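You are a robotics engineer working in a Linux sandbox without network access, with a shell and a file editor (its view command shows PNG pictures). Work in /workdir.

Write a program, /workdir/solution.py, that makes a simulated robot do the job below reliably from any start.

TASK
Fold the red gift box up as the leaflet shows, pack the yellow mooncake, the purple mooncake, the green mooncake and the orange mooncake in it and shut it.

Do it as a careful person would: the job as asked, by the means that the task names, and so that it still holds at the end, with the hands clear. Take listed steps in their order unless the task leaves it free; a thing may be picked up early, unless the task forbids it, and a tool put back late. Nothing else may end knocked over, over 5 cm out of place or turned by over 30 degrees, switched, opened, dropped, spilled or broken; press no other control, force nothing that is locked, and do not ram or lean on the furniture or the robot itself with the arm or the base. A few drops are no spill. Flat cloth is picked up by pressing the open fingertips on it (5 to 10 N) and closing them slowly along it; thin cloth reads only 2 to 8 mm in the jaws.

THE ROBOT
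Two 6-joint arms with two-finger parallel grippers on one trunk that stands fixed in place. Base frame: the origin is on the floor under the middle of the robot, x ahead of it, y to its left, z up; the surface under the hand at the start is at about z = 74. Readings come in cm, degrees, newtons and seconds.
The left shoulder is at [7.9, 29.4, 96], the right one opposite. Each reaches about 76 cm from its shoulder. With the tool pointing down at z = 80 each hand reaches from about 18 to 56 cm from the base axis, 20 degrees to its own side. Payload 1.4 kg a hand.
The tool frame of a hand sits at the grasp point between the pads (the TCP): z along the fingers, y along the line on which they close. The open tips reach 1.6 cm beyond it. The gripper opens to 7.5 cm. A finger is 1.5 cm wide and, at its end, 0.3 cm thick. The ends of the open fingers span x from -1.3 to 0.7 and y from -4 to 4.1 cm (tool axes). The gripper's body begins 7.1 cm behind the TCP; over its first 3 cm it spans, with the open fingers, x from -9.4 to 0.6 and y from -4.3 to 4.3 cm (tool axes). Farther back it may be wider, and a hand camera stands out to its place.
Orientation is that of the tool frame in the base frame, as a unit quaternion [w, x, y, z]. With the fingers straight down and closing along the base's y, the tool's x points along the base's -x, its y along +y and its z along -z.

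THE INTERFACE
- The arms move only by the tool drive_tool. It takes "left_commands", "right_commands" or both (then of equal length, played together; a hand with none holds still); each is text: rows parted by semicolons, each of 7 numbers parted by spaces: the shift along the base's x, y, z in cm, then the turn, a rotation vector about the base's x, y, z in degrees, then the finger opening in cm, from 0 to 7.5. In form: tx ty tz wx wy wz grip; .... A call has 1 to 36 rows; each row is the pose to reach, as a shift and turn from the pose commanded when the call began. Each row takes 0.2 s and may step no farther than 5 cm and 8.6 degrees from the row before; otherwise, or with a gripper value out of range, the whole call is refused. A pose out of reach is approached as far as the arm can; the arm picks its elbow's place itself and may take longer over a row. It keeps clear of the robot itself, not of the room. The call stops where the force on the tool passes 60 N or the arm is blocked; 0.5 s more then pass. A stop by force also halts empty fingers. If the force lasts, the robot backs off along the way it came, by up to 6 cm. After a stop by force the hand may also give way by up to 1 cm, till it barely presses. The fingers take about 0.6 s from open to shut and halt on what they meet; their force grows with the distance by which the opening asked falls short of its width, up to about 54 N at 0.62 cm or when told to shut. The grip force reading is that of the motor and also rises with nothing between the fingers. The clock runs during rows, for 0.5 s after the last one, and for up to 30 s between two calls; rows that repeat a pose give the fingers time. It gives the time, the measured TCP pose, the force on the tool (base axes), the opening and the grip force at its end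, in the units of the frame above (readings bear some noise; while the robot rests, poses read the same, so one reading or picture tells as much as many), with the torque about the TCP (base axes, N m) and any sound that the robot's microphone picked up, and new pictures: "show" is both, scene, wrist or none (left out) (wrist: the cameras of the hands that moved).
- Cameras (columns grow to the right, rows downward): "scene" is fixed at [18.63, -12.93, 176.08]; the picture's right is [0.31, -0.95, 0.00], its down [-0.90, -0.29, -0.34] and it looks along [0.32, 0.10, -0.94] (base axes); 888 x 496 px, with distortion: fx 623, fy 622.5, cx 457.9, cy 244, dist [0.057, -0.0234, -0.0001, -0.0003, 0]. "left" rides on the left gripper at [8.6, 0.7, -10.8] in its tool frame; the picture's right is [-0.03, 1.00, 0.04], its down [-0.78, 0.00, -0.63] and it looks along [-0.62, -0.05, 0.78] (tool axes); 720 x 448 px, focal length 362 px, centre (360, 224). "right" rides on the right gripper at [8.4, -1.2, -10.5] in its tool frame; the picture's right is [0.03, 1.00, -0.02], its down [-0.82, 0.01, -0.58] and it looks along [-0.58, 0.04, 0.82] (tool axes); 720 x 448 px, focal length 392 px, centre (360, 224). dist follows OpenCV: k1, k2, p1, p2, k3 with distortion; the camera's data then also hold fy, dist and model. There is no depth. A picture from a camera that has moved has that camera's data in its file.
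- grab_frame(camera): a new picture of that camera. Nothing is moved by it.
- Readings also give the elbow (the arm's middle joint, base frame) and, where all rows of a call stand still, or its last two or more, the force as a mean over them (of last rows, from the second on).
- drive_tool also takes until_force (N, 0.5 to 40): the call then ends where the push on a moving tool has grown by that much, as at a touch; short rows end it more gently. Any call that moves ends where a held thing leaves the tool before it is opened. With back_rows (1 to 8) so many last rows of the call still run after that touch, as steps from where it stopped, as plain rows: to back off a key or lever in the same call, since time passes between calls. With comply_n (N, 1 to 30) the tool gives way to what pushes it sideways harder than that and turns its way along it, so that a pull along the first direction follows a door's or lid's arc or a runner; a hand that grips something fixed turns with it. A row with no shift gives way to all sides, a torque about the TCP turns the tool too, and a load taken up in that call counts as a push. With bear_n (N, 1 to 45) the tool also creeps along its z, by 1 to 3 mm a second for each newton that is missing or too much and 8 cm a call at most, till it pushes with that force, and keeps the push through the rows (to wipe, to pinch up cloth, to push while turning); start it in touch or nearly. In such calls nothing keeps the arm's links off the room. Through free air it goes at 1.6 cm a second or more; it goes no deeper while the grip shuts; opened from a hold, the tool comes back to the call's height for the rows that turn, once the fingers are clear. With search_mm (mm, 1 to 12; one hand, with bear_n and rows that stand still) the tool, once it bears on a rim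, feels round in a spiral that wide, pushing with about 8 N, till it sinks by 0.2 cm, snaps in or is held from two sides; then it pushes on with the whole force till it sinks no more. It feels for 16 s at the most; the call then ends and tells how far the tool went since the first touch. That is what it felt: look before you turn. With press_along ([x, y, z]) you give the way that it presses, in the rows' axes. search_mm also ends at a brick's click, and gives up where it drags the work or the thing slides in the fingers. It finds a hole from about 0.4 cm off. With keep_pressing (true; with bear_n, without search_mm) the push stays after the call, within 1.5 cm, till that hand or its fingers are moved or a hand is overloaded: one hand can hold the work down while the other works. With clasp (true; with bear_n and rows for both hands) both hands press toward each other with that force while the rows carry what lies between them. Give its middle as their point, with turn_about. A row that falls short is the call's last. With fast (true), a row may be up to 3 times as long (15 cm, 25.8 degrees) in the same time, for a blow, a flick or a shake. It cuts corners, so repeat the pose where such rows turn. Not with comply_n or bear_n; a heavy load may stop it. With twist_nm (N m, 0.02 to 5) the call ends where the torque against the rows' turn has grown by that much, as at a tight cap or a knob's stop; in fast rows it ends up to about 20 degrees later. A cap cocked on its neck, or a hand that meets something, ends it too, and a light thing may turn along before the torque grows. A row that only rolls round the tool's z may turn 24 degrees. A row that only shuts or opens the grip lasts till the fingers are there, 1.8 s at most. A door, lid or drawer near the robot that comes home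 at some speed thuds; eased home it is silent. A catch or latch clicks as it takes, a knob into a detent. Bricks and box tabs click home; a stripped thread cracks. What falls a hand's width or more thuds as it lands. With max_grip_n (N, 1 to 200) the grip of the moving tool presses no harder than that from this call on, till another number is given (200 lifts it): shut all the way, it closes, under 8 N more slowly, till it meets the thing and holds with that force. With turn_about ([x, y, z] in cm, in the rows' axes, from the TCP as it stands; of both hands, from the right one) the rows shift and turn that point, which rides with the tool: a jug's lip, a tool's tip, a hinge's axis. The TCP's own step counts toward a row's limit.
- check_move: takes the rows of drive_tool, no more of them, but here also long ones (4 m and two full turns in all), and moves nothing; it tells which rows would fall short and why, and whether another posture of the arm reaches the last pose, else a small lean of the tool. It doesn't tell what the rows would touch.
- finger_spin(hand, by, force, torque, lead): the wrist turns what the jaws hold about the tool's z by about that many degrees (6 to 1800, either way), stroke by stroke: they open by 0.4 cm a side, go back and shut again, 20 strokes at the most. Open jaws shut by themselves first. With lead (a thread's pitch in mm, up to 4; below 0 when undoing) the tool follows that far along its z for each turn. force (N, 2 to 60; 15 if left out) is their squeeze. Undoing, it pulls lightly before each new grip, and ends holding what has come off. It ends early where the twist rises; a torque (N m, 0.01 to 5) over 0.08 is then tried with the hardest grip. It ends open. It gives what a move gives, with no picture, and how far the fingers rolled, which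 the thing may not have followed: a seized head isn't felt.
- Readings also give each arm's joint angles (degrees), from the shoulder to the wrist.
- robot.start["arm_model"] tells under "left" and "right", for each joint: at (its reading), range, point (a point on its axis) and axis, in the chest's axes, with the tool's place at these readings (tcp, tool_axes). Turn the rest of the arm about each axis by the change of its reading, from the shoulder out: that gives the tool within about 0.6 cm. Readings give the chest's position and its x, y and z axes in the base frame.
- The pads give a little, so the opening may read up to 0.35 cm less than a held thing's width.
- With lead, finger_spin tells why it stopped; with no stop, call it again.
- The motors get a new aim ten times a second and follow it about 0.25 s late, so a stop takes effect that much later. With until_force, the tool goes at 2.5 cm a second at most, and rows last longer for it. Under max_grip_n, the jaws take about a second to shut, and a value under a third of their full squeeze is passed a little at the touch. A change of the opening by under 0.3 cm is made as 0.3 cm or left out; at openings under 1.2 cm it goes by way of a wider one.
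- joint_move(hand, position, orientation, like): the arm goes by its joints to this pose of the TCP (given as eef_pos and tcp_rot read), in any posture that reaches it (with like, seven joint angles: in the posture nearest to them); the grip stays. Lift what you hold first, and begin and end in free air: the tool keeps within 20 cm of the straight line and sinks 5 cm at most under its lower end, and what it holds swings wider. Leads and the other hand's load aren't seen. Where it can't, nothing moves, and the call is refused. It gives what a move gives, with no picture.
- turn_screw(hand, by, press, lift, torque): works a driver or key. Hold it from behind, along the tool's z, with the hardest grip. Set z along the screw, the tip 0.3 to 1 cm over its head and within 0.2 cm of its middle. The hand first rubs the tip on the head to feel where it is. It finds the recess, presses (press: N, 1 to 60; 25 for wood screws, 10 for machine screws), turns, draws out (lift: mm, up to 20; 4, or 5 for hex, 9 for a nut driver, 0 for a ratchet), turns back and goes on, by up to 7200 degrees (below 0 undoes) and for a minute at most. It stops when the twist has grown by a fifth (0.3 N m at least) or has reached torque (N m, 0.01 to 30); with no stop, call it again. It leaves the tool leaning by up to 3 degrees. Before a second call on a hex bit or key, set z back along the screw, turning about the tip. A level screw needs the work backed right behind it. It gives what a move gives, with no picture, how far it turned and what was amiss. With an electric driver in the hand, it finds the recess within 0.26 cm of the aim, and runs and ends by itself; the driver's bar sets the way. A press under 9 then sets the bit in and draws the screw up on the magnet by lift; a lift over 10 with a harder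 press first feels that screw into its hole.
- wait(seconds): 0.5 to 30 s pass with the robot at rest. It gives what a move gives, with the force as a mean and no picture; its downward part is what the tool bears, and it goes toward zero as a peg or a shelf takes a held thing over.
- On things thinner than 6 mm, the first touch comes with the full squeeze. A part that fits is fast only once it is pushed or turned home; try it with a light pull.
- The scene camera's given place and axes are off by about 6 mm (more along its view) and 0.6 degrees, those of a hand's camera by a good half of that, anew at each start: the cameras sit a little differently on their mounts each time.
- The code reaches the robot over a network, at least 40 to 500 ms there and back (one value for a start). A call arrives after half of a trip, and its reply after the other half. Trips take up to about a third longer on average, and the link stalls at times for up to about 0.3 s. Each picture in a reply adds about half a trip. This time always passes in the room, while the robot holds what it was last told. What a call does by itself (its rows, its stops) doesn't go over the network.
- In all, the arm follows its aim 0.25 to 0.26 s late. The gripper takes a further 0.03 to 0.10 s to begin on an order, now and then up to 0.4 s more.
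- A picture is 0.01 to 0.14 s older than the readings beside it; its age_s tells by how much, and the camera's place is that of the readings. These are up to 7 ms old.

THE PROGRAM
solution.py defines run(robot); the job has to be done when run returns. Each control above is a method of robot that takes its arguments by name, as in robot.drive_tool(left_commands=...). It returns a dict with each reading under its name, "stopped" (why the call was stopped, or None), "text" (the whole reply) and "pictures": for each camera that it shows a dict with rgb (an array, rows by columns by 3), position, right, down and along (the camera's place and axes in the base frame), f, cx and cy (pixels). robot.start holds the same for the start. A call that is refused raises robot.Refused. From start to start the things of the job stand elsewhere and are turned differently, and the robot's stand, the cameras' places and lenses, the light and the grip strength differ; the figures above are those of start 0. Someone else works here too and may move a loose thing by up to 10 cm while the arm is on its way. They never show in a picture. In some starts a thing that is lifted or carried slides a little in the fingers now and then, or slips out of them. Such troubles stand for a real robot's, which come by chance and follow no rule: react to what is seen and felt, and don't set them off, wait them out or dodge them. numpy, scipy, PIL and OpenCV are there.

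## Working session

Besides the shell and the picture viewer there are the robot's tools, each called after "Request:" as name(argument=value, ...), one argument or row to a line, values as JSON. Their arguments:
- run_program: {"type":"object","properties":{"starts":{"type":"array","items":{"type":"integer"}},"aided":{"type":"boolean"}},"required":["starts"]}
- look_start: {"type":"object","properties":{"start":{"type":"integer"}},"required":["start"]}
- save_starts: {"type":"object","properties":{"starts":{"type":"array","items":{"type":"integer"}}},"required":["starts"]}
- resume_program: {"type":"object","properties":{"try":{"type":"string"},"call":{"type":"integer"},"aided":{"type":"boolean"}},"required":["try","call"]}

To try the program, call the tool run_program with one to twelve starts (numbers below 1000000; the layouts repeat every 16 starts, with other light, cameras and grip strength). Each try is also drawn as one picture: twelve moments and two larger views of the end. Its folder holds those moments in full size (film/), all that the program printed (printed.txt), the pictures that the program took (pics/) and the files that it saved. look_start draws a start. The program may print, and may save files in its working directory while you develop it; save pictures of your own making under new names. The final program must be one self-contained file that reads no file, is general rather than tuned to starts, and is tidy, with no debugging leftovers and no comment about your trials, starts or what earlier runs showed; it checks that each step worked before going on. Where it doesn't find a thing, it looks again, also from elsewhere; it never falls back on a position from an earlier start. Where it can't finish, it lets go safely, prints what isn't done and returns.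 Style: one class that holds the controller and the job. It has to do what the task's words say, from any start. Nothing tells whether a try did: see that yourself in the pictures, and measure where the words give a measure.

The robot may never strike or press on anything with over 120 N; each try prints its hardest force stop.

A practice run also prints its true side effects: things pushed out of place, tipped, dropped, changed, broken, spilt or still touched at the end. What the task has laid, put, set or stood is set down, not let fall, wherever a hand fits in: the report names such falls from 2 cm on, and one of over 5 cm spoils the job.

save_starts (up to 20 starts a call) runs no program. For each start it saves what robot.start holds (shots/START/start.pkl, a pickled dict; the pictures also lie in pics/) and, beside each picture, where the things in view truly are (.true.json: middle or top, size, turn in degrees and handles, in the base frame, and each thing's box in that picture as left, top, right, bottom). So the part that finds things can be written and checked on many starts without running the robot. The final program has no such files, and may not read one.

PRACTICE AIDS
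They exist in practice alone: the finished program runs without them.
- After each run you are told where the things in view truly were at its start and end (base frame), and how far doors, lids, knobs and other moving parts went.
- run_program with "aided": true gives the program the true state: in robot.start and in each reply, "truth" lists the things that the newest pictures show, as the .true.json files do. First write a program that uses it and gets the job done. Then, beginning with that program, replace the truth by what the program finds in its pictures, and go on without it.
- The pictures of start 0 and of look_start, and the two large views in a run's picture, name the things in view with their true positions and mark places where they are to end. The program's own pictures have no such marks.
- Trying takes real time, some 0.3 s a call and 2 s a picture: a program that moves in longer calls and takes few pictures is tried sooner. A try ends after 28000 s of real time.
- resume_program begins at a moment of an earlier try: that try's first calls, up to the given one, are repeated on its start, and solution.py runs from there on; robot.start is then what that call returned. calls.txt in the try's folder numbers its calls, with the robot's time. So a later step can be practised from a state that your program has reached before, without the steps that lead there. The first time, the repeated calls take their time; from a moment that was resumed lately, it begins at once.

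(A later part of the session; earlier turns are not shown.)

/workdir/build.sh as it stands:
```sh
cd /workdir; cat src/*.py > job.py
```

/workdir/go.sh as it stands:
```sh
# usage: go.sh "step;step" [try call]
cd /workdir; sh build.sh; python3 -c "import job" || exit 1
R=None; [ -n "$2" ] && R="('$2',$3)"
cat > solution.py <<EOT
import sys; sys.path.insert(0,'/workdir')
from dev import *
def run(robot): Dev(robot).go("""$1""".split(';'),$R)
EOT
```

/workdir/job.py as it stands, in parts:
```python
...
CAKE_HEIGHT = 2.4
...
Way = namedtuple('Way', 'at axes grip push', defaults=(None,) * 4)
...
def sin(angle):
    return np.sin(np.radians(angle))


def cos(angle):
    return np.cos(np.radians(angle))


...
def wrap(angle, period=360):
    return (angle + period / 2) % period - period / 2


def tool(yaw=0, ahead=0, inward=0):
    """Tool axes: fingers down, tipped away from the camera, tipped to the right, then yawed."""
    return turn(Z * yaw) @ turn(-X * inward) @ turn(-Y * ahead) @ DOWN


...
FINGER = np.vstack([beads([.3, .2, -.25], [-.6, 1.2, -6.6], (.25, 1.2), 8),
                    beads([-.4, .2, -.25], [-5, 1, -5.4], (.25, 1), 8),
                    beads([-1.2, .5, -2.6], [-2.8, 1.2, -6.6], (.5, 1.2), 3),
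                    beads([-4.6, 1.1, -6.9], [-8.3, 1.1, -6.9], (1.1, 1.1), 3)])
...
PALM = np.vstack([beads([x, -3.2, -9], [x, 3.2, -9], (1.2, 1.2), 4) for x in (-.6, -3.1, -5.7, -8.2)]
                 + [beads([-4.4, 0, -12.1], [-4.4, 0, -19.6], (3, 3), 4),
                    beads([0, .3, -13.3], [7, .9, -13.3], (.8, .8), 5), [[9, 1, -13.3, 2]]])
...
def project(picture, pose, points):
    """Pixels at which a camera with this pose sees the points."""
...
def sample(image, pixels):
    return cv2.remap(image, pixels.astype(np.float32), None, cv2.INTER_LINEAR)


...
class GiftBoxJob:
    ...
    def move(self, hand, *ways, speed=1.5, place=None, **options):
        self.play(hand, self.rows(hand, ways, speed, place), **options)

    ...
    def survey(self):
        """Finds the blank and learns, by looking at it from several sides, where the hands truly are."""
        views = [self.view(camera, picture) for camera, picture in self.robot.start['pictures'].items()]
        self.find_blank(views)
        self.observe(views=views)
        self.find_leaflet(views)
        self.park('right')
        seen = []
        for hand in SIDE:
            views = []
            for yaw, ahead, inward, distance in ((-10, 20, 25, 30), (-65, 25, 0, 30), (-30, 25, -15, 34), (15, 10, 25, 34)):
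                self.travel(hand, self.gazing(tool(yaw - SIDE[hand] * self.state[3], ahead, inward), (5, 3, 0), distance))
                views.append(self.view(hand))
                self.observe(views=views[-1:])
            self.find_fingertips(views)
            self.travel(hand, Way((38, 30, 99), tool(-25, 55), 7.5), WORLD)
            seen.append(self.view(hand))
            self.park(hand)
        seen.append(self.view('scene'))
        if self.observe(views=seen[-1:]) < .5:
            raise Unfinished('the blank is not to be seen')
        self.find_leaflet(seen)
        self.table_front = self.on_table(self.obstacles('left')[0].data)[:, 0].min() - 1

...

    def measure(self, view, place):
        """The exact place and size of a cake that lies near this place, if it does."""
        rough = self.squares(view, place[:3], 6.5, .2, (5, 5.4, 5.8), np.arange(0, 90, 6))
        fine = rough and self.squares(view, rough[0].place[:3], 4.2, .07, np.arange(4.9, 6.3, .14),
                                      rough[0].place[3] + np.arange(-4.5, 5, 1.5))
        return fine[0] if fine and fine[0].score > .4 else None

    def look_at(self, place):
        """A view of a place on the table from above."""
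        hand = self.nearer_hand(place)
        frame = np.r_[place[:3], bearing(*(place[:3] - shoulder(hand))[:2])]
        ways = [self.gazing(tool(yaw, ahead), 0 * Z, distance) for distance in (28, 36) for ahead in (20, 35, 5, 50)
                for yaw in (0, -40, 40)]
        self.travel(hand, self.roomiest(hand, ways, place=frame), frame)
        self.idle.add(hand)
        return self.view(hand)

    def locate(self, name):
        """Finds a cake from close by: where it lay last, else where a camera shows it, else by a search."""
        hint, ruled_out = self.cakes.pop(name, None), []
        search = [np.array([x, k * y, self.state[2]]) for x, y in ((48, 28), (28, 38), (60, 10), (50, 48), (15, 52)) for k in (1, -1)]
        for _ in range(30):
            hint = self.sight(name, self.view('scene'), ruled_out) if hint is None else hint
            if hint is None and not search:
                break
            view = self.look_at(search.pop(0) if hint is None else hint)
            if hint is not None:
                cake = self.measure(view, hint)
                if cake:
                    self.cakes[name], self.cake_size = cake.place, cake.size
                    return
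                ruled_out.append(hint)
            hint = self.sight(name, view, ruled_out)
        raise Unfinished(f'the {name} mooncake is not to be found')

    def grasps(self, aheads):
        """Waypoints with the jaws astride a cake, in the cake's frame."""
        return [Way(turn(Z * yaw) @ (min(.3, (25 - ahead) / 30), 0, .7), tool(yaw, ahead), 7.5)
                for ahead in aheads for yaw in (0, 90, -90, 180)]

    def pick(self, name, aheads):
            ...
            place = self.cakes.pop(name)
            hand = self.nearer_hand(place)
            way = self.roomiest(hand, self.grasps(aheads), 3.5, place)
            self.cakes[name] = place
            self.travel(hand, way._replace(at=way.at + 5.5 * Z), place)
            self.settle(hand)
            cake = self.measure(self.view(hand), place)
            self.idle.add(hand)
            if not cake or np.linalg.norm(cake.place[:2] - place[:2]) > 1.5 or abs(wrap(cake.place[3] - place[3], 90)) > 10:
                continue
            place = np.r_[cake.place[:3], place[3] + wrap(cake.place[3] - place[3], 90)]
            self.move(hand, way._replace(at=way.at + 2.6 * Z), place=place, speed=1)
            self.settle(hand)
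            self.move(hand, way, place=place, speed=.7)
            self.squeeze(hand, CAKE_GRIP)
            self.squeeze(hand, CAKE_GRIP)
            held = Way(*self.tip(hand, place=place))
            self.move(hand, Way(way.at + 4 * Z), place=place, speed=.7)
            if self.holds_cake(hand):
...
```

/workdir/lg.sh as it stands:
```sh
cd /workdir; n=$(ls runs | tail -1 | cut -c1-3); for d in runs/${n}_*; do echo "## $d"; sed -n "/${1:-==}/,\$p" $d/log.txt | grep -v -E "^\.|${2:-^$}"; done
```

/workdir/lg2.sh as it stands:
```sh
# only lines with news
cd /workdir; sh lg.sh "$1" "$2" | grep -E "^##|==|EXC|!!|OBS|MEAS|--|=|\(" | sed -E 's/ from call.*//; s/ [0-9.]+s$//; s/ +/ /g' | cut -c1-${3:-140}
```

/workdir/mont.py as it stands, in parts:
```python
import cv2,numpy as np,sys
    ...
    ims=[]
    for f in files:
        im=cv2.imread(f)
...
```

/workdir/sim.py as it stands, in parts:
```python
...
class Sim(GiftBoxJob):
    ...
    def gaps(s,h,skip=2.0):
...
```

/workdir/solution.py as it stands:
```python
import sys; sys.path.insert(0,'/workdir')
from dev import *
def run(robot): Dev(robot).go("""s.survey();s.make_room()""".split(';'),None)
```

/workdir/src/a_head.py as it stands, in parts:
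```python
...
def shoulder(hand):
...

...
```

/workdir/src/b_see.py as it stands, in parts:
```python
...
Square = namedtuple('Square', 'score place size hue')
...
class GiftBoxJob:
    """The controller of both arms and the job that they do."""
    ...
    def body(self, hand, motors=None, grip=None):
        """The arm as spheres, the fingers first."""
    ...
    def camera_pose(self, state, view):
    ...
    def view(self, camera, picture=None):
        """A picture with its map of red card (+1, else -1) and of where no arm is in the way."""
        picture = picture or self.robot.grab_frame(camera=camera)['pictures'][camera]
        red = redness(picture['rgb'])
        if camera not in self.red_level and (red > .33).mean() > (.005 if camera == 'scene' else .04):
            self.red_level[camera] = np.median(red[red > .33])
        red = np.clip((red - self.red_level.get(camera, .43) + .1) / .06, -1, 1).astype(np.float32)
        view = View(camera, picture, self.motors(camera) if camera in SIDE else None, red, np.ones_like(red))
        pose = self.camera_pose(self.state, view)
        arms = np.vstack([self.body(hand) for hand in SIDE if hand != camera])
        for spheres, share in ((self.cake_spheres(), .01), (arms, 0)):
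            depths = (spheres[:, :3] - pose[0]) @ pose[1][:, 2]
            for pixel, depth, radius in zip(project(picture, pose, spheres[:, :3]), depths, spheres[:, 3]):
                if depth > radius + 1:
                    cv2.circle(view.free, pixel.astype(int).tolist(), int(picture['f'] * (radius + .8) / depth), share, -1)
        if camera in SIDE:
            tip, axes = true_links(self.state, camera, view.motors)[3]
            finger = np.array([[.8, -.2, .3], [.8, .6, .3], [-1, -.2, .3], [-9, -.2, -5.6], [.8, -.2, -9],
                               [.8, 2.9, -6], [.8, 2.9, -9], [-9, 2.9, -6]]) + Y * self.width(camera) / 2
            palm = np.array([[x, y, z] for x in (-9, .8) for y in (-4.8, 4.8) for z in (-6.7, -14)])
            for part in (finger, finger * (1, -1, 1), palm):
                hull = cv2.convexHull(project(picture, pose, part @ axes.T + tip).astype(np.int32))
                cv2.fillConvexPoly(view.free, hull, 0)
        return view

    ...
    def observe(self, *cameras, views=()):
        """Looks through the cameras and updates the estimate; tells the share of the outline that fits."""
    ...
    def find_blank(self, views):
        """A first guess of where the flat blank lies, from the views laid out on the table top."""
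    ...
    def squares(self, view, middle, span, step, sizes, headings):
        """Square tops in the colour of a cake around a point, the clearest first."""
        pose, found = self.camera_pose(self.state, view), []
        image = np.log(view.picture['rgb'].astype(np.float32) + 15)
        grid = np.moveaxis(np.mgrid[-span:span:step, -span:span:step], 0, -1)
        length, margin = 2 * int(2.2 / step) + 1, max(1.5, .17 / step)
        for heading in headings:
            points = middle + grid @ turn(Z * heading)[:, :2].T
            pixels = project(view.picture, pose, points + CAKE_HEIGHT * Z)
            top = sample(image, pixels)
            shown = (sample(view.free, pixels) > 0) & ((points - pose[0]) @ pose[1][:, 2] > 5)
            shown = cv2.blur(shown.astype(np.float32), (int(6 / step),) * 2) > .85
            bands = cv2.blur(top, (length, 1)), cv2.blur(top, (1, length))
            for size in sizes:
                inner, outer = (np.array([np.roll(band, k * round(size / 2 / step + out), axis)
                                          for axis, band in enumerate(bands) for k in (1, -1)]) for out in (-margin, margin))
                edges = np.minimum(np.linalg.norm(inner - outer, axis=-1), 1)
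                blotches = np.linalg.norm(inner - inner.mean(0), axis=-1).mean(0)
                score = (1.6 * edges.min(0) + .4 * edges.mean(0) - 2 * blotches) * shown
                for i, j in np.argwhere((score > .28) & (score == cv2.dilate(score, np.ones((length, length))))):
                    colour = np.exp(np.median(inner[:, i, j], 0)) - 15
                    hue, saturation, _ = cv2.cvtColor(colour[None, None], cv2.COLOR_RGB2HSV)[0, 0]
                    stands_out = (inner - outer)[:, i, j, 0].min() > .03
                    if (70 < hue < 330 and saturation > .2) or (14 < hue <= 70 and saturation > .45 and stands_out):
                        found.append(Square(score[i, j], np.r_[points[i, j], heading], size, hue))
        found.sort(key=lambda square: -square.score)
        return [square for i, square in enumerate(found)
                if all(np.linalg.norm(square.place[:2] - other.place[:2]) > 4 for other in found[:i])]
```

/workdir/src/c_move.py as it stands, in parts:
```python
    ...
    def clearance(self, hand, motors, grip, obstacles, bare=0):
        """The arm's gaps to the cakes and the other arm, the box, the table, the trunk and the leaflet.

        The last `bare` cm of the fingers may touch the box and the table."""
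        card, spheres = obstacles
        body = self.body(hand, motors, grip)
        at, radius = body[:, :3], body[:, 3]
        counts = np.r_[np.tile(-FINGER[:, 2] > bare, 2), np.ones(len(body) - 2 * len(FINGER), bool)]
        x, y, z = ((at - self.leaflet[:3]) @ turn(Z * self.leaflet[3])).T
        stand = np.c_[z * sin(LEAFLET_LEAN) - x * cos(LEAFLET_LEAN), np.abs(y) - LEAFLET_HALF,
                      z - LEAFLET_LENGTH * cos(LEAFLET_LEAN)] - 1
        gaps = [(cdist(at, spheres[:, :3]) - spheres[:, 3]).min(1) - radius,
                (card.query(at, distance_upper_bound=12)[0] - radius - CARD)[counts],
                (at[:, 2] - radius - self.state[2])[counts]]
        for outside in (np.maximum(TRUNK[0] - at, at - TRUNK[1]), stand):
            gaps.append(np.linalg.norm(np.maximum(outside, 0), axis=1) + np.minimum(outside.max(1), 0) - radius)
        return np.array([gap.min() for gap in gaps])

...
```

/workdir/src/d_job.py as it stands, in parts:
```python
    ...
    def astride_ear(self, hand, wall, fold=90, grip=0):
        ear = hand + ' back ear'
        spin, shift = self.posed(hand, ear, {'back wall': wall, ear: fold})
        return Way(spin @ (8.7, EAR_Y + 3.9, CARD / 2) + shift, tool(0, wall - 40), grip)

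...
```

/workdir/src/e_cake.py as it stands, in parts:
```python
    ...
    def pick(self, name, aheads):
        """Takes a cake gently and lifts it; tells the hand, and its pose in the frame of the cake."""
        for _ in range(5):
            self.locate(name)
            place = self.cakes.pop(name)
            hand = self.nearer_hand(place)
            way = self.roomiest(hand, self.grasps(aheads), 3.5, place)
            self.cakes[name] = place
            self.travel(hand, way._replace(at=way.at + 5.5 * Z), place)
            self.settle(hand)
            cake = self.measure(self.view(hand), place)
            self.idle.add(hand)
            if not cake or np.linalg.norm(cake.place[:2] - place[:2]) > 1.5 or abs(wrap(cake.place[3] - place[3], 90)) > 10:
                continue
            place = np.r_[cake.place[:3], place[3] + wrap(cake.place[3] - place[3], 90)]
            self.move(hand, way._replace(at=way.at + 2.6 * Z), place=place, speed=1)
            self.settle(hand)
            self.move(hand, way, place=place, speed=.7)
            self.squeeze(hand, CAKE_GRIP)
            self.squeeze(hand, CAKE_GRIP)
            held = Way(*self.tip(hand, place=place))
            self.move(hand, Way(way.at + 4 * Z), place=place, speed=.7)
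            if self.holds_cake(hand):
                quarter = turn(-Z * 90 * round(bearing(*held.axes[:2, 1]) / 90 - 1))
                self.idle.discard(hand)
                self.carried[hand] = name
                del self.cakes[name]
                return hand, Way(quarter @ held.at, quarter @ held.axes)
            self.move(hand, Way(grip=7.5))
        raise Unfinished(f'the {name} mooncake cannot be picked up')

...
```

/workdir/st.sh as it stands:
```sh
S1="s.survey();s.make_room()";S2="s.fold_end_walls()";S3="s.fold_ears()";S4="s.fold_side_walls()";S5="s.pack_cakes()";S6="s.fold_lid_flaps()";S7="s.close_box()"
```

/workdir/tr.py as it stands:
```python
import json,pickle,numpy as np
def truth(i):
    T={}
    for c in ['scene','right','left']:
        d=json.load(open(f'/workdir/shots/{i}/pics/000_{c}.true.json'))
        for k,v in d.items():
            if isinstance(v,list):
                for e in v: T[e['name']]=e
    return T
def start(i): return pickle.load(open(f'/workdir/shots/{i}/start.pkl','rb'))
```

```bash
cd /workdir && tail -8 runs/069_start0/log.txt | cut -c1-330; tail -3 runs/069_start0/joints.txt | cut -c1-120; python3 mont.py 3 560 $(ls runs/069_start0/pics/*_{left,right}.png | sort | tail -5)
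```

```text
  30 MEAS pur d0.6 0.61 err 0.4,-0.8 y-1 sz0.0 h322
. 32 travel l -0.0,23.4,10.9 e 0.2,0.2,-0.0 w7.5   
. 34 travel l 3.7,34.8,11.1 e -0.0,0.4,0.1 w7.5   
  35 MEAS gre d0.7 0.55 err 1.3,2.6 y-2 sz-0.1 h88
   !! {'right hand out of reach, approached as far as the arm can': "row 12 (row 12: the arm would meet the robot's body; short by 0.6 cm and 0.0 degrees)"}
   !! {'right hand out of reach, approached as far as the arm can': "row 1 (row 1: the arm would meet the robot's body; short by 2.6 cm and 2.0 degrees)"}
  38 travel r -15.9,26.7,12.2 e 2.6,-0.3,1.2 w7.5   
EXC Refused('it found no way there; nothing moved') [('make_room', 1511), ('locate', 1372), ('look_at', 1360), ('travel', 867), ('regain', 786), ('g', 11), ('call', 68), ('_answer', 54)]
32 travel left -4.76 11.15 28.98 -60.48 2.59 -0.05 -4.6 11.2 29.1 -61.0 3.0 0.3 -1.0 -0.88 1.0 -1.0 1.0 1.0 0.0 0.0 0.0
34 travel left 12.57 20.28 17.12 -57.63 2.46 -0.29 12.9 20.3 16.9 -57.4 3.0 0.0 1.0 1.0 -1.0 1.0 0.66 0.4 0.0 0.0 0.0
38 travel right 22.18 -25.24 60.91 -55.93 -0.06 -3.82 20.5 -20.4 55.4 -56.2 -0.1 -4.3 1.0 -1.0 1.0 -1.0 -1.0 -1.0 0.0 0.
```

View /workdir/v/m.png

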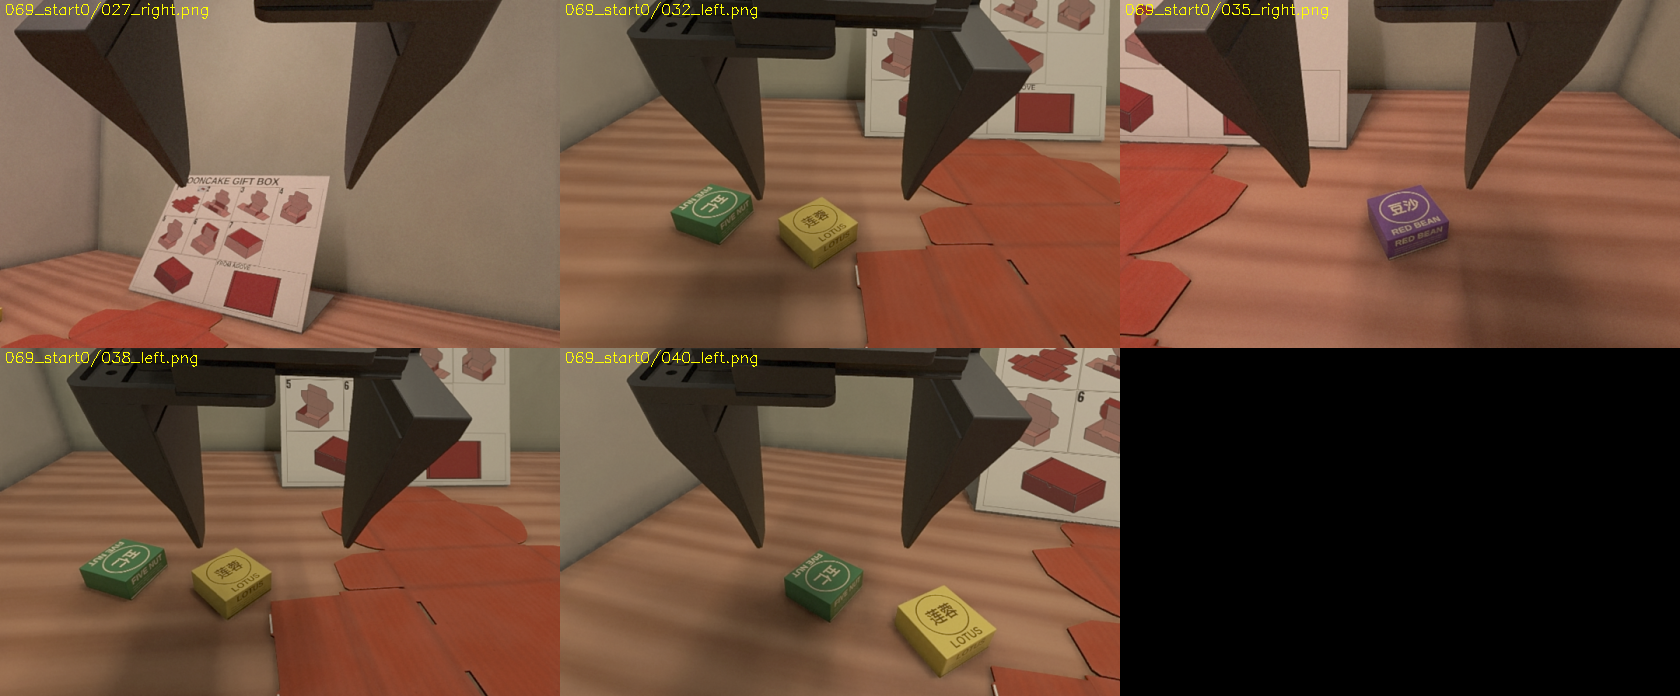

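```bash
cd /workdir && python3 - <<'E'
p='src/e_cake.py';s=open(p).read()
a=s.index("    def measure(");b=s.index("    def look_at(")
s=s[:a]+'''    def measure(self, view, place):
        """Fits a square block to the edges near a place; gives nothing unless it is the block of a cake."""
        pose, chance = self.camera_pose(self.state, view), np.random.default_rng(0)
        image = np.log(view.picture['rgb'].astype(np.float32) + 15)
        unit = np.array([(x, y, z) for z in (1, 0) for x, y in ((.5, -.5), (.5, .5), (-.5, .5), (-.5, -.5))])
        starts, ends = np.r_[0:8, 0:4], np.array([1, 2, 3, 0, 5, 6, 7, 4, 4, 5, 6, 7])

        def corners(blocks):
            x, y, heading, size, height = blocks.T[..., None]
            u, v = size * unit[:, 0], size * unit[:, 1]
            return np.stack([x + u * cos(heading) - v * sin(heading), y + u * sin(heading) + v * cos(heading),
                             place[2] + height * unit[:, 2]], -1)

        def rate(blocks, reach):
            points = corners(blocks)
            facing = ((points[:, :4] - points[:, [3, 0, 1, 2]]) * (pose[0] - points[:, :4])).sum(2) > 0
            pixels = project(view.picture, pose, points)
            along = pixels[:, ends] - pixels[:, starts]
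            length = np.linalg.norm(along, axis=2) + 1e-6
            normal = (along[..., ::-1] * (reach, -reach) / length[..., None])[:, :, None]
            line = pixels[:, starts, None] + along[:, :, None] * np.linspace(.08, .92, 8)[:, None]
            smooth = cv2.GaussianBlur(image, (0, 0), reach / 2)
            one, other, free = (sample(plane, spots.reshape(len(blocks), -1, 2)).reshape(len(blocks), 12, 8, -1)
                                for plane, spots in ((smooth, line + normal), (smooth, line - normal), (view.free, line)))
            step = ((one - other) * (free > 0)).mean(2)
            step = np.linalg.norm(2 * step - 1.3 * step.mean(2, keepdims=True), axis=2)
            weight = np.c_[facing | True, facing, (facing != np.roll(facing, 1, 1)) / 2]
            return (weight * step / (step + .25)).sum(1) / weight.sum(1)

        blocks = np.c_[place[:2] + chance.uniform(-2.5, 2.5, (9000, 2)), chance.uniform(0, 90, 9000),
                       np.tile((self.cake_size, CAKE_HEIGHT), (9000, 1))]
        for reach in (5, 4, 3, 2.5, 2, 1.6, 1.4, 1.2):
            scores = rate(blocks, reach)
            best = blocks[np.argsort(-scores)[:int(3 * reach ** 2)]]
            blocks = best[chance.integers(len(best), size=1500)] + chance.normal(size=(1500, 5)) * (1, 1, 15, .8, .4) * reach / 30
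            blocks[:, 3:] = np.clip(blocks[:, 3:], (4.9, 2.1), (6.2, 2.8))
        x, y, heading, size, _ = best[0]
        top = corners(best[:1])[0, :4]
        colour = np.median(sample(view.picture['rgb'], project(view.picture, pose, (.78 * top + .22 * top.mean(0))[None])), 1)
        hue, saturation, _ = cv2.cvtColor(colour[None].astype(np.float32), cv2.COLOR_RGB2HSV)[0, 0]
        self.dbg = project(view.picture, pose, corners(best[:1])[0]), scores.max(), hue, saturation
        if scores.max() > .42 and 13 < hue < 342 and saturation > .15:
            return Square(scores.max(), np.array([x, y, place[2], place[3] + wrap(heading - place[3], 90)]), size, hue)

'''+s[b:]
s=s.replace("abs(wrap(cake.place[3] - place[3], 90)) > 10","abs(cake.place[3] - place[3]) > 10").replace("place = np.r_[cake.place[:3], place[3] + wrap(cake.place[3] - place[3], 90)]","place = cake.place")
open(p,'w').write(s)
p='src/d_job.py';s=open(p).read()
s=s.replace("Way((38, 30, 99), tool(-25, 55), 7.5)","Way((38, 30, 99), tool(-25, 30), 7.5)")
open(p,'w').write(s)
p='src/b_see.py';s=open(p).read()
s=s.replace("(70 < hue < 330","(70 < hue < 340")
open(p,'w').write(s)
E
sh build.sh; cat > t15.py <<'E'
from job import *
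from tr import *
import time
class R: pass
tiles=[];neg=[]
for i in range(24):
    T=truth(i);r=R();r.start=start(i);s=GiftBoxJob(r)
    V=[s.view(c,p) for c,p in r.start['pictures'].items()]
    s.find_blank(V);s.observe(views=V)
    for v in V:
      if v.camera=='scene': continue
      for k,e in T.items():
        if 'cake' not in k: continue
        pl=np.r_[e['centre'][:2],s.state[2],0];px=project(v.picture,s.camera_pose(s.state,v),pl[:3]+Z)
        if len(tiles)>=48 or not(50<px[0]<670 and 50<px[1]<400) or v.free[int(px[1])-25:int(px[1])+25,int(px[0])-25:int(px[0])+25].mean()<.95: continue
        s.measure(v,pl+(0,-12*np.sign(pl[1]),0,0));neg.append('%.2f/%d'%s.dbg[1:3])
        t=time.time();q=s.measure(v,pl);P,sc,h,sa=s.dbg;o=px.astype(int)-50
        im=cv2.resize(v.picture['rgb'][o[1]:o[1]+100,o[0]:o[0]+100],(150,150))
        for p in P: cv2.circle(im,((p-o+.5)*1.5-.5).round().astype(int).tolist(),1,(0,255,255),-1)
        cv2.putText(im,'%.2f h%d %s'%(sc,h,'%.1f'%(q.size-e['size'][0]) if q else 'NO'),(2,12),0,.42,(255,255,255),1);tiles.append(im)
print(time.time()-t,len(tiles),sorted(neg)[-14:])
tiles+=[tiles[0]*0]*(-len(tiles)%10)
cv2.imwrite('v/m.png',np.vstack([np.hstack(tiles[k:k+10]) for k in range(0,len(tiles),10)])[...,::-1])
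b=s.body('right',np.array([20.5,-20.4,55.4,-56.2,0,-4.3]),7.5);s.state[20:]=0;b=s.body('right',np.array([20.5,-20.4,55.4,-56.2,0,-4.3]),7.5)
print(b[2*len(FINGER)+len(PALM)-1].round(1),b[-5:].round(1).tolist(),b[0].round(1))
E
python3 t15.py | cut -c1-300
```

```text
0.2468879222869873 48 ['0.35/5', '0.36/12', '0.36/18', '0.36/40', '0.37/8', '0.39/1', '0.40/40', '0.41/356', '0.41/8', '0.43/40', '0.44/5', '0.46/7', '0.57/10', '0.63/41']
[ 13.7 -27.1  95.3   2. ] [[4.6, -30.5, 105.4, 4.2], [3.3, -31.0, 109.2, 4.3], [1.9, -31.5, 113.1, 4.4], [0.6, -32.0, 116.9, 4.4], [-0.7, -32.5, 120.7, 4.5]] [ 24.5 -18.5  86.4   0.2]
```

View /workdir/v/m.png

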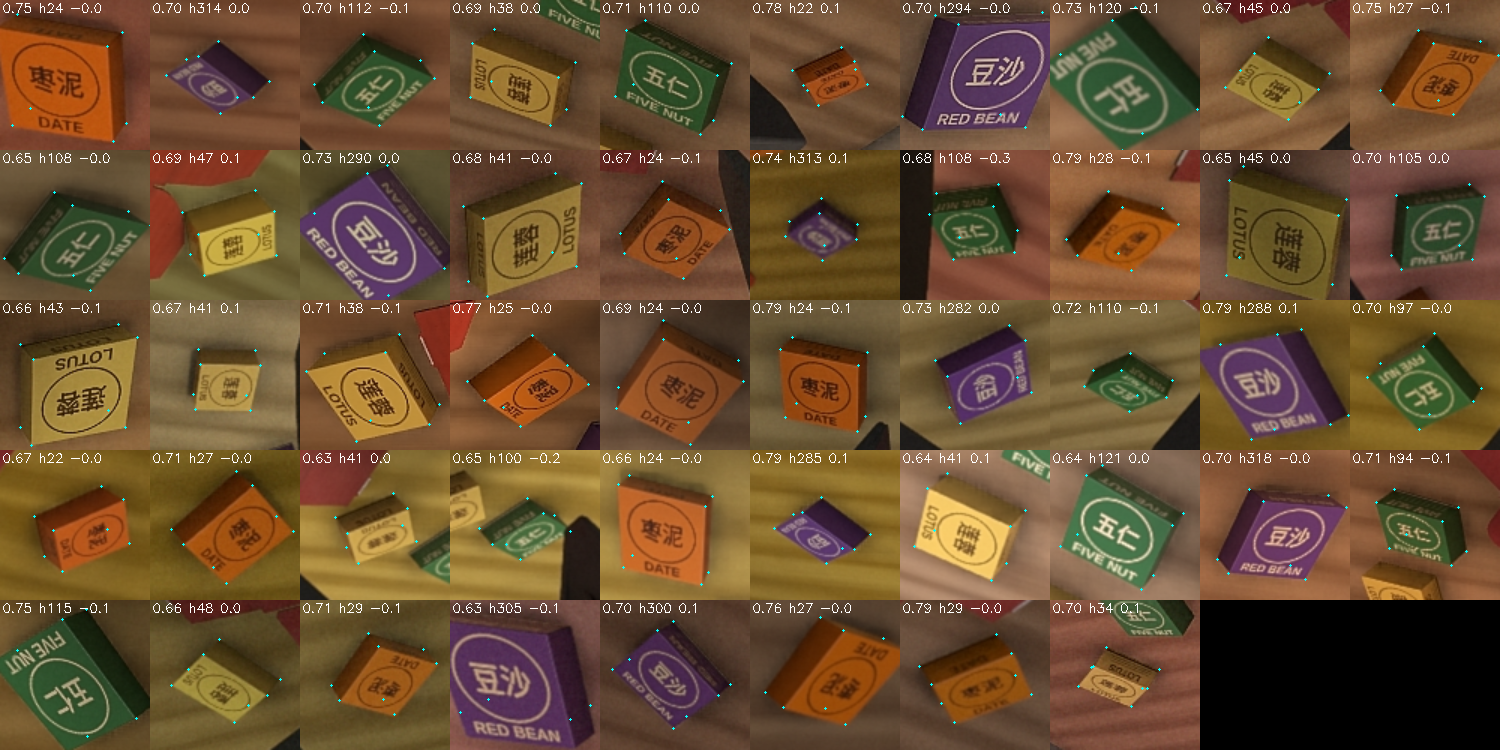

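```bash
cd /workdir && python3 - <<'E'
import re
p='src/e_cake.py';s=open(p).read()
s=re.sub(r" +self.dbg = .*\n","",s).replace("scores.max() > .42","scores.max() > .52")
open(p,'w').write(s)
p='src/c_move.py';s=open(p).read()
s=s.replace("        return np.array([gap.min() for gap in gaps])","        gaps[3] = np.r_[gaps[3], (np.linalg.norm(at - shoulder(hand) + 2 * Z, axis=1) - radius - 7)[:-len(UPPER_LINK)]]\n        return np.array([gap.min() for gap in gaps])")
open(p,'w').write(s)
E
. ./st.sh; sh go.sh "$S1;$S2;$S3;$S4;$S5"
```

```text
(no output)
```

Request:
run_program(
  starts=[0],
  aided=true,
)

```text
start 0: the program ran to its end; ended at 772 s after 439 calls; force stops 0; side effects: moon box right back ear is still touched; moon box left side is still touched; moon box left inner is still touched; moon box right front ear is still touched; picture: runs/070_start0/film.png
truly, at the start (base frame, cm): red gift box middle [41.1, 4.8, 74.2], turned -88.0 degrees; yellow mooncake middle [48.2, 31.4, 75.2], turned -49.0 degrees; red gift box inside top [41.5, 4.8, 74.3], turned -88.0 degrees; purple mooncake middle [59.1, -26.0, 75.2], turned -62.0 degrees; green mooncake middle [50.6, 41.9, 75.2], turned 158.0 degrees; orange mooncake middle [30.7, -20.9, 75.2], turned 83.0 degrees; red gift box right front ear middle [32.0, -7.8, 74.2], turned to -0.0 degrees (shut 90.0, open 0.0); red gift box front wall middle [31.6, 4.5, 74.2], turned to 0.0 degrees (shut 90.0, open 0.0); red gift box left front ear middle [31.3, 16.9, 74.2], turned to -0.0 degrees (shut 90.0, open 0.0); red gift box left wall top middle [40.6, 21.3, 74.2], turned to 0.0 degrees (shut 90.0, open 0.0); red gift box left outer wall middle [40.7, 17.8, 74.2], turned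 to 0.0 degrees (shut 90.0, open 0.0); red gift box left inner wall middle [40.5, 24.7, 74.2], turned to 0.0 degrees (shut 90.0, open 0.0); red gift box right outer wall middle [41.5, -8.2, 74.2], turned to 0.0 degrees (shut 90.0, open 0.0); red gift box right wall top middle [41.6, -11.7, 74.2], turned to 0.0 degrees (shut 90.0, open 0.0); red gift box right inner wall middle [41.7, -15.1, 74.2], turned to 0.0 degrees (shut 90.0, open 0.0); red gift box left back ear middle [50.1, 17.4, 74.2], turned to 0.0 degrees (shut 90.0, open 0.0)
truly, at the end (base frame, cm): red gift box middle [45.6, 2.1, 74.2], turned -98.0 degrees; yellow mooncake middle [40.6, 49.4, 75.2], turned -60.0 degrees; red gift box inside top [46.0, 2.1, 74.3], turned -98.0 degrees; purple mooncake middle [45.5, -42.8, 75.2], turned -109.0 degrees; green mooncake middle [50.6, 41.9, 75.2], turned 158.0 degrees; orange mooncake middle [55.0, -33.6, 75.2], turned -5.0 degrees; red gift box left back ear middle [50.8, 11.0, 77.6], turned to 89.4 degrees (shut 90.0, open 0.0); red gift box right back ear middle [48.2, -7.8, 77.6], turned to 90.4 degrees (shut 90.0, open 0.0); red gift box left inner wall middle [46.8, 10.4, 78.0], turned to 110.2 degrees (shut 90.0, open 0.0); red gift box left outer wall middle [47.0, 11.9, 77.4], turned to 89.3 degrees (shut 90.0, open 0.0); red gift box right front ear middle [40.8, -7.0, 77.1], turned to 85.5 degrees (shut 90.0, open 0.0); red gift box right outer wall middle [43.7, -10.7, 74.2], turned to 0.0 degrees (shut 90.0, open 0.0); red gift box left front ear middle [43.5, 12.0, 77.1], turned to 89.6 degrees (shut 90.0, open 0.0); red gift box right wall top middle [43.3, -14.2, 74.2], turned to 0.7 degrees (shut 90.0, open 0.0); red gift box back wall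 middle [52.3, 1.2, 77.3], turned to 82.5 degrees (shut 90.0, open 0.0); red gift box left lid wing middle [54.1, 11.8, 86.9], turned to 26.1 degrees (shut 90.0, open 0.0)
truly, parts that move: red gift box right front ear turns from 90 (shut) to 0 (open) degrees: -0 at the start, -78.9 to 149.1 on the way, 85.5 at the end; red gift box front wall turns from 90 (shut) to 0 (open) degrees: 0 at the start, 0 to 161.5 on the way, 92.1 at the end; red gift box left front ear turns from 90 (shut) to 0 (open) degrees: -0 at the start, -78.9 to 151.3 on the way, 89.6 at the end; red gift box left wall top turns from 90 (shut) to 0 (open) degrees: 0 at the start, 0 to 63 on the way, 50.5 at the end; red gift box left outer wall turns from 90 (shut) to 0 (open) degrees: 0 at the start, -0.1 to 90.5 on the way, 89.3 at the end; red gift box left inner wall turns from 90 (shut) to 0 (open) degrees: 0 at the start, 0 to 132.7 on the way, 110.2 at the end; red gift box right outer wall turns from 90 (shut) to 0 (open) degrees: 0 at the start, -0.1 to 0.8 on the way, 0 at the end; red gift box right wall top turns from 90 (shut) to 0 (open) degrees: 0 at the start, 0 to 7.9 on the way, 0.7 at the end
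```

```bash
cd /workdir && sh lg2.sh "== s.make" "settle|follow" | grep -E "==|--|EXC|!!|MEAS|yel|pur|gre|ora" | head -70
```

```text
== s.make_room()
 27 MEAS yel d0.9 0.69 err 0.3,-0.2 y0 sz-0.0 h44
 30 MEAS pur d0.5 0.66 err 0.7,-0.7 y0 sz0.1 h308
 35 MEAS gre d0.7 0.66 err 0.4,0.0 y-1 sz-0.0 h110
 38 MEAS ora d0.6 0.74 err 0.2,-0.4 y0 sz-0.0 h24
 44 MEAS pur d1.0 0.66 err 0.7,-0.7 y0 sz0.1 h324
 50 MEAS pur d1.0 0.72 err 0.7,-0.7 y0 sz0.2 h311
 57 squeeze r 17.9,31.6,0.5 e 0.2,-0.0,-0.2 w5.2 arm:-1.2 pur(59.3 -26.3 75.2 -62 t0)
 59 pick r 17.6,31.6,4.5 e -0.1,0.0,-0.2 w5.2 arm:-1.1 pur(59.0 -26.3 79.1 -62 t1)
 60 travel r 3.1,48.3,4.2 e -0.3,-0.0,-0.3 w5.2 pur(45.0 -42.7 78.7 -109 t1)
 65 put r 3.6,48.3,1.0 e 0.2,-0.0,0.0 w5.2 table:-0.1 pur(45.5 -42.8 75.6 -109 t1)
 70 put r 3.5,48.4,0.6 e 0.1,0.0,0.3 w5.2 table:-0.7 pur(45.5 -42.8 75.3 -109 t0)
 75 MEAS pur d1.0 0.70 err 0.6,-1.2 y0 sz0.2 h310
 81 MEAS yel d0.4 0.69 err 0.3,-0.2 y0 sz0.0 h43
 85 MEAS yel d0.4 0.72 err 0.1,-0.1 y0 sz0.0 h43
 90 pick l 8.0,26.6,4.8 e 0.1,-0.1,0.1 w5.2 arm:-1.0 yel(48.2 31.4 79.3 -48 t0)
 91 travel l -0.4,44.5,4.2 e -0.7,-0.2,-0.3 w5.2 yel(39.3 48.9 78.8 -61 t1)
 95 put l 0.4,44.8,0.8 e 0.1,0.1,-0.2 w5.2 table:-0.0 yel(40.1 49.4 75.4 -60 t0)
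 100 put l 0.9,44.9,0.8 e 0.6,0.2,0.4 w5.2 table:-0.6 yel(40.6 49.4 75.4 -60 t1)
 105 MEAS yel d0.4 0.69 err 0.3,0.1 y-1 sz0.0 h43
 111 MEAS ora d0.5 0.73 err 0.3,-0.1 y1 sz0.0 h24
 116 MEAS ora d0.4 0.74 err 0.0,-0.4 y-0 sz-0.0 h22
 124 pick r -11.0,25.5,4.7 e 0.2,0.0,-0.0 w5.2 arm:-1.0 ora(31.0 -21.0 79.3 83 t0)
 125 travel r 12.1,39.3,4.5 e -0.1,0.1,-0.0 w5.2 ora(54.2 -33.6 79.2 -4 t1)
 127 put r 12.2,39.3,0.9 e -0.1,0.1,-0.2 w5.2 table:-0.0 ora(54.3 -33.5 75.5 -6 t1)
 132 put r 12.7,39.3,0.6 e 0.5,0.0,0.2 w5.2 table:-0.6 ora(54.9 -33.6 75.3 -5 t1)
 137 MEAS ora d1.0 0.77 err 0.4,-0.8 y1 sz0.1 h23
== s.fold_end_walls()
-- fold the back wall 142
-- fold the back wall 173
-- slide the box into reach 185
-- fold the front wall 192
== s.fold_ears()
-- fold the left inner wall 229
-- fold the right inner wall 248
-- fold the right front ear 266
-- fold the right back ear 288
-- fold the left front ear 310
-- fold the left back ear 332
== s.fold_side_walls()
-- fold the left outer wall 350
EXC Unfinished('the tabs of the left wall did not click') [('fold_side_walls', 1588), ('latch', 1603)]
```

```bash
cd /workdir && sh lg2.sh "== s.fold_side" "settle|follow" 150 | sed -n '3,50p'
```

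```text
-- fold the left outer wall 350
 354 raise_sid l -0.6,4.7,12.5 e 0.4,-0.4,0.4 w4.2 lwt=7 low=87 liw=35
 356 raise_sid l -0.7,16.0,10.0 e 0.3,0.1,0.1 w4.2 lwt=1 low=48 liw=23
 360 OBS lrs 0.75 0.1,-0.4,-0.3,0.3 fw=83 bw=43 lfe=89 lbe=86 llw=26 low=47 lwt=7?(1) liw=17?(23) rfe=88? rbe=85? riw=21
 370 OBS ls 0.85 -0.1,-0.6,-0.3,0.3 fw=93 bw=44 lfe=89 lbe=86 llw=25 low=46 lwt=5?(1) liw=21? rfe=88? rbe=85? riw=21
 377 squeeze r 5.0,10.2,4.6 e -0.4,0.3,0.0 w0.2 box(46.2 2.6 74.4 -7 t1) rbe=90
 378 lower_ear r 3.4,10.4,3.8 e -0.6,0.2,-0.3 w0.2 box(45.6 2.2 74.2 -8 t0) bw=57
 379 lower_ear r 2.4,10.4,3.1 e -0.7,0.2,-0.3 w0.2 bw=72
 382 OBS ls 0.94 0.0,-0.6,-0.3,0.4 fw=91 bw=70 lfe=88 lbe=86 llw=25 low=45 liw=23? rfe=88? rbe=90? riw=21
 389 roll_side l 1.6,9.5,8.9 e 0.5,0.2,0.3 w5.9 lwt=7 low=90 liw=34 lbe=91
 390 roll_side l 2.4,8.2,8.0 e 0.7,0.2,0.6 w5.9 lwt=13 liw=47
 391 roll_side l 3.4,7.6,7.3 e 1.2,-0.1,1.2 w5.9 liw=60
 392 roll_side l 2.8,7.7,4.4 e -0.0,0.0,-0.4 w5.4 liw=100
 393 lower_ear r 2.4,9.3,2.4 e -0.1,-0.0,-0.0 w0.2 liw=103
 394 lower_ear r 2.4,9.3,2.4 e 0.3,0.0,0.7 w0.2 liw=106
 395 roll_side l 2.7,8.0,3.3 e -0.1,-0.0,-0.1 w4.3 lfe=91 liw=121 bw=82
 396 roll_side l 2.7,8.4,2.6 e -0.1,-0.1,0.0 w3.2 lwt=16 liw=133
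 397 roll_side l 2.8,8.7,2.3 e -0.0,-0.4,0.1 w2.6 lwt=27 liw=130
 398 squeeze l 2.8,9.0,2.1 e -0.0,-0.1,-0.0 w2.0 lwt=39 liw=126
 399 squeeze l 2.8,9.4,1.9 e -0.0,0.4,-0.2 w0.9 lwt=57 liw=123
 401 seat_tabs l 2.5,9.5,1.4 e -1.5,0.2,-0.9 w0.9 table:0.2 lwt=60 liw=120
 415 squeeze l 2.5,9.4,1.4 e -1.6,0.1,-1.1 w0.9 table:-0.1 lwt=62 liw=118
 436 seat_tabs l 3.8,8.9,2.4 e 0.5,-0.4,1.2 w3.5 table:-0.0 lwt=51 liw=105
 438 squeeze l 3.7,8.9,2.4 e 0.5,-0.4,1.2 w2.5 liw=110
EXC Unfinished('the tabs of the left wall did not click') [('fold_side_walls', 1588), ('latch', 1603)]
```

```bash
cd /workdir && python3 - <<'E'
p='src/d_job.py';s=open(p).read()
s=s.replace("Way(spin @ (8.7, EAR_Y + 3.9, CARD / 2) + shift, tool(0, wall - 40), grip)","Way(spin @ (9.5, EAR_Y + 3.5, CARD / 2) + shift, tool(0, wall - 44), grip)")
open(p,'w').write(s)
p='src/e_cake.py';s=open(p).read()
s=s.replace("            place = cake.place\n","            place = cake.place\n            del self.cakes[name]\n").replace("                del self.cakes[name]\n                return hand","                return hand")
s=s.replace("            self.move(hand, Way(grip=7.5))\n        raise","            self.cakes[name] = place\n            self.move(hand, Way(grip=7.5))\n        raise")
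open(p,'w').write(s)
E
. ./st.sh; sh go.sh "$S4;$S5;$S6;$S7" 070_start0 350
```

```text
(no output)
```

Request:
resume_program(
  try="070_start0",
  call=350,
  aided=true,
)

```text
start 0: the program ran to its end; ended at 1369 s after 428 calls; force stops 0; side effects: none; picture: runs/071_start0/film.png
truly, at the start (base frame, cm): red gift box middle [41.1, 4.8, 74.2], turned -88.0 degrees; yellow mooncake middle [48.2, 31.4, 75.2], turned -49.0 degrees; red gift box inside top [41.5, 4.8, 74.3], turned -88.0 degrees; purple mooncake middle [59.1, -26.0, 75.2], turned -62.0 degrees; green mooncake middle [50.6, 41.9, 75.2], turned 158.0 degrees; orange mooncake middle [30.7, -20.9, 75.2], turned 83.0 degrees; red gift box right front ear middle [32.0, -7.8, 74.2], turned to -0.0 degrees (shut 90.0, open 0.0); red gift box front wall middle [31.6, 4.5, 74.2], turned to 0.0 degrees (shut 90.0, open 0.0); red gift box left front ear middle [31.3, 16.9, 74.2], turned to -0.0 degrees (shut 90.0, open 0.0); red gift box left wall top middle [40.6, 21.3, 74.2], turned to 0.0 degrees (shut 90.0, open 0.0); red gift box left outer wall middle [40.7, 17.8, 74.2], turned to 0.0 degrees (shut 90.0, open 0.0); red gift box left inner wall middle [40.5, 24.7, 74.2], turned to 0.0 degrees (shut 90.0, open 0.0); red gift box right outer wall middle [41.5, -8.2, 74.2], turned to 0.0 degrees (shut 90.0, open 0.0); red gift box right wall top middle [41.6, -11.7, 74.2], turned to 0.0 degrees (shut 90.0, open 0.0); red gift box right inner wall middle [41.7, -15.1, 74.2], turned to 0.0 degrees (shut 90.0, open 0.0); red gift box left back ear middle [50.1, 17.4, 74.2], turned to 0.0 degrees (shut 90.0, open 0.0)
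truly, at the end (base frame, cm): red gift box middle [44.3, 2.5, 74.2], turned -88.0 degrees; yellow mooncake middle [41.9, 6.0, 75.5], turned -89.0 degrees; red gift box inside top [44.7, 2.5, 74.3], turned -88.0 degrees; purple mooncake middle [42.5, -0.5, 75.5], turned -88.0 degrees; green mooncake middle [47.5, 5.9, 75.5], turned 91.0 degrees; orange mooncake middle [48.0, -0.5, 75.5], turned 2.0 degrees; red gift box left front ear middle [40.5, 12.0, 77.2], turned to 86.9 degrees (shut 90.0, open 0.0); red gift box front wall middle [37.9, 2.3, 77.3], turned to 89.8 degrees (shut 90.0, open 0.0); red gift box tuck flap middle [48.0, 2.6, 94.7], turned to 47.4 degrees (shut 90.0, open 0.0); red gift box left inner wall middle [43.9, 14.8, 79.9], turned to 77.7 degrees (shut 90.0, open 0.0); red gift box left outer wall middle [43.9, 14.9, 76.1], turned to 36.2 degrees (shut 90.0, open 0.0); red gift box right lid wing middle [48.6, -5.5, 86.7], turned to 103.1 degrees (shut 90.0, open 0.0); red gift box left back ear middle [47.7, 12.3, 77.3], turned to 85.8 degrees (shut 90.0, open 0.0); red gift box lid middle [50.6, 2.7, 86.7], turned to 6.2 degrees (shut 90.0, open 0.0); red gift box left lid wing middle [49.2, 13.5, 86.8], turned to 24.6 degrees (shut 90.0, open 0.0); red gift box right wall top middle [44.7, -7.0, 80.5], turned to 85.9 degrees (shut 90.0, open 0.0)
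truly, parts that move: red gift box right front ear turns from 90 (shut) to 0 (open) degrees: -0 at the start, -78.9 to 149.1 on the way, 89.6 at the end; red gift box front wall turns from 90 (shut) to 0 (open) degrees: 0 at the start, 0 to 161.5 on the way, 89.8 at the end; red gift box left front ear turns from 90 (shut) to 0 (open) degrees: -0 at the start, -78.9 to 151.3 on the way, 86.9 at the end; red gift box left wall top turns from 90 (shut) to 0 (open) degrees: 0 at the start, 0 to 70 on the way, 39.9 at the end; red gift box left outer wall turns from 90 (shut) to 0 (open) degrees: 0 at the start, -0.1 to 90.6 on the way, 36.2 at the end; red gift box left inner wall turns from 90 (shut) to 0 (open) degrees: 0 at the start, 0 to 140.1 on the way, 77.7 at the end; red gift box right outer wall turns from 90 (shut) to 0 (open) degrees: 0 at the start, -0.1 to 90.5 on the way, 89.6 at the end; red gift box right wall top turns from 90 (shut) to 0 (open) degrees: 0 at the start, 0 to 88.5 on the way, 85.9 at the end
```

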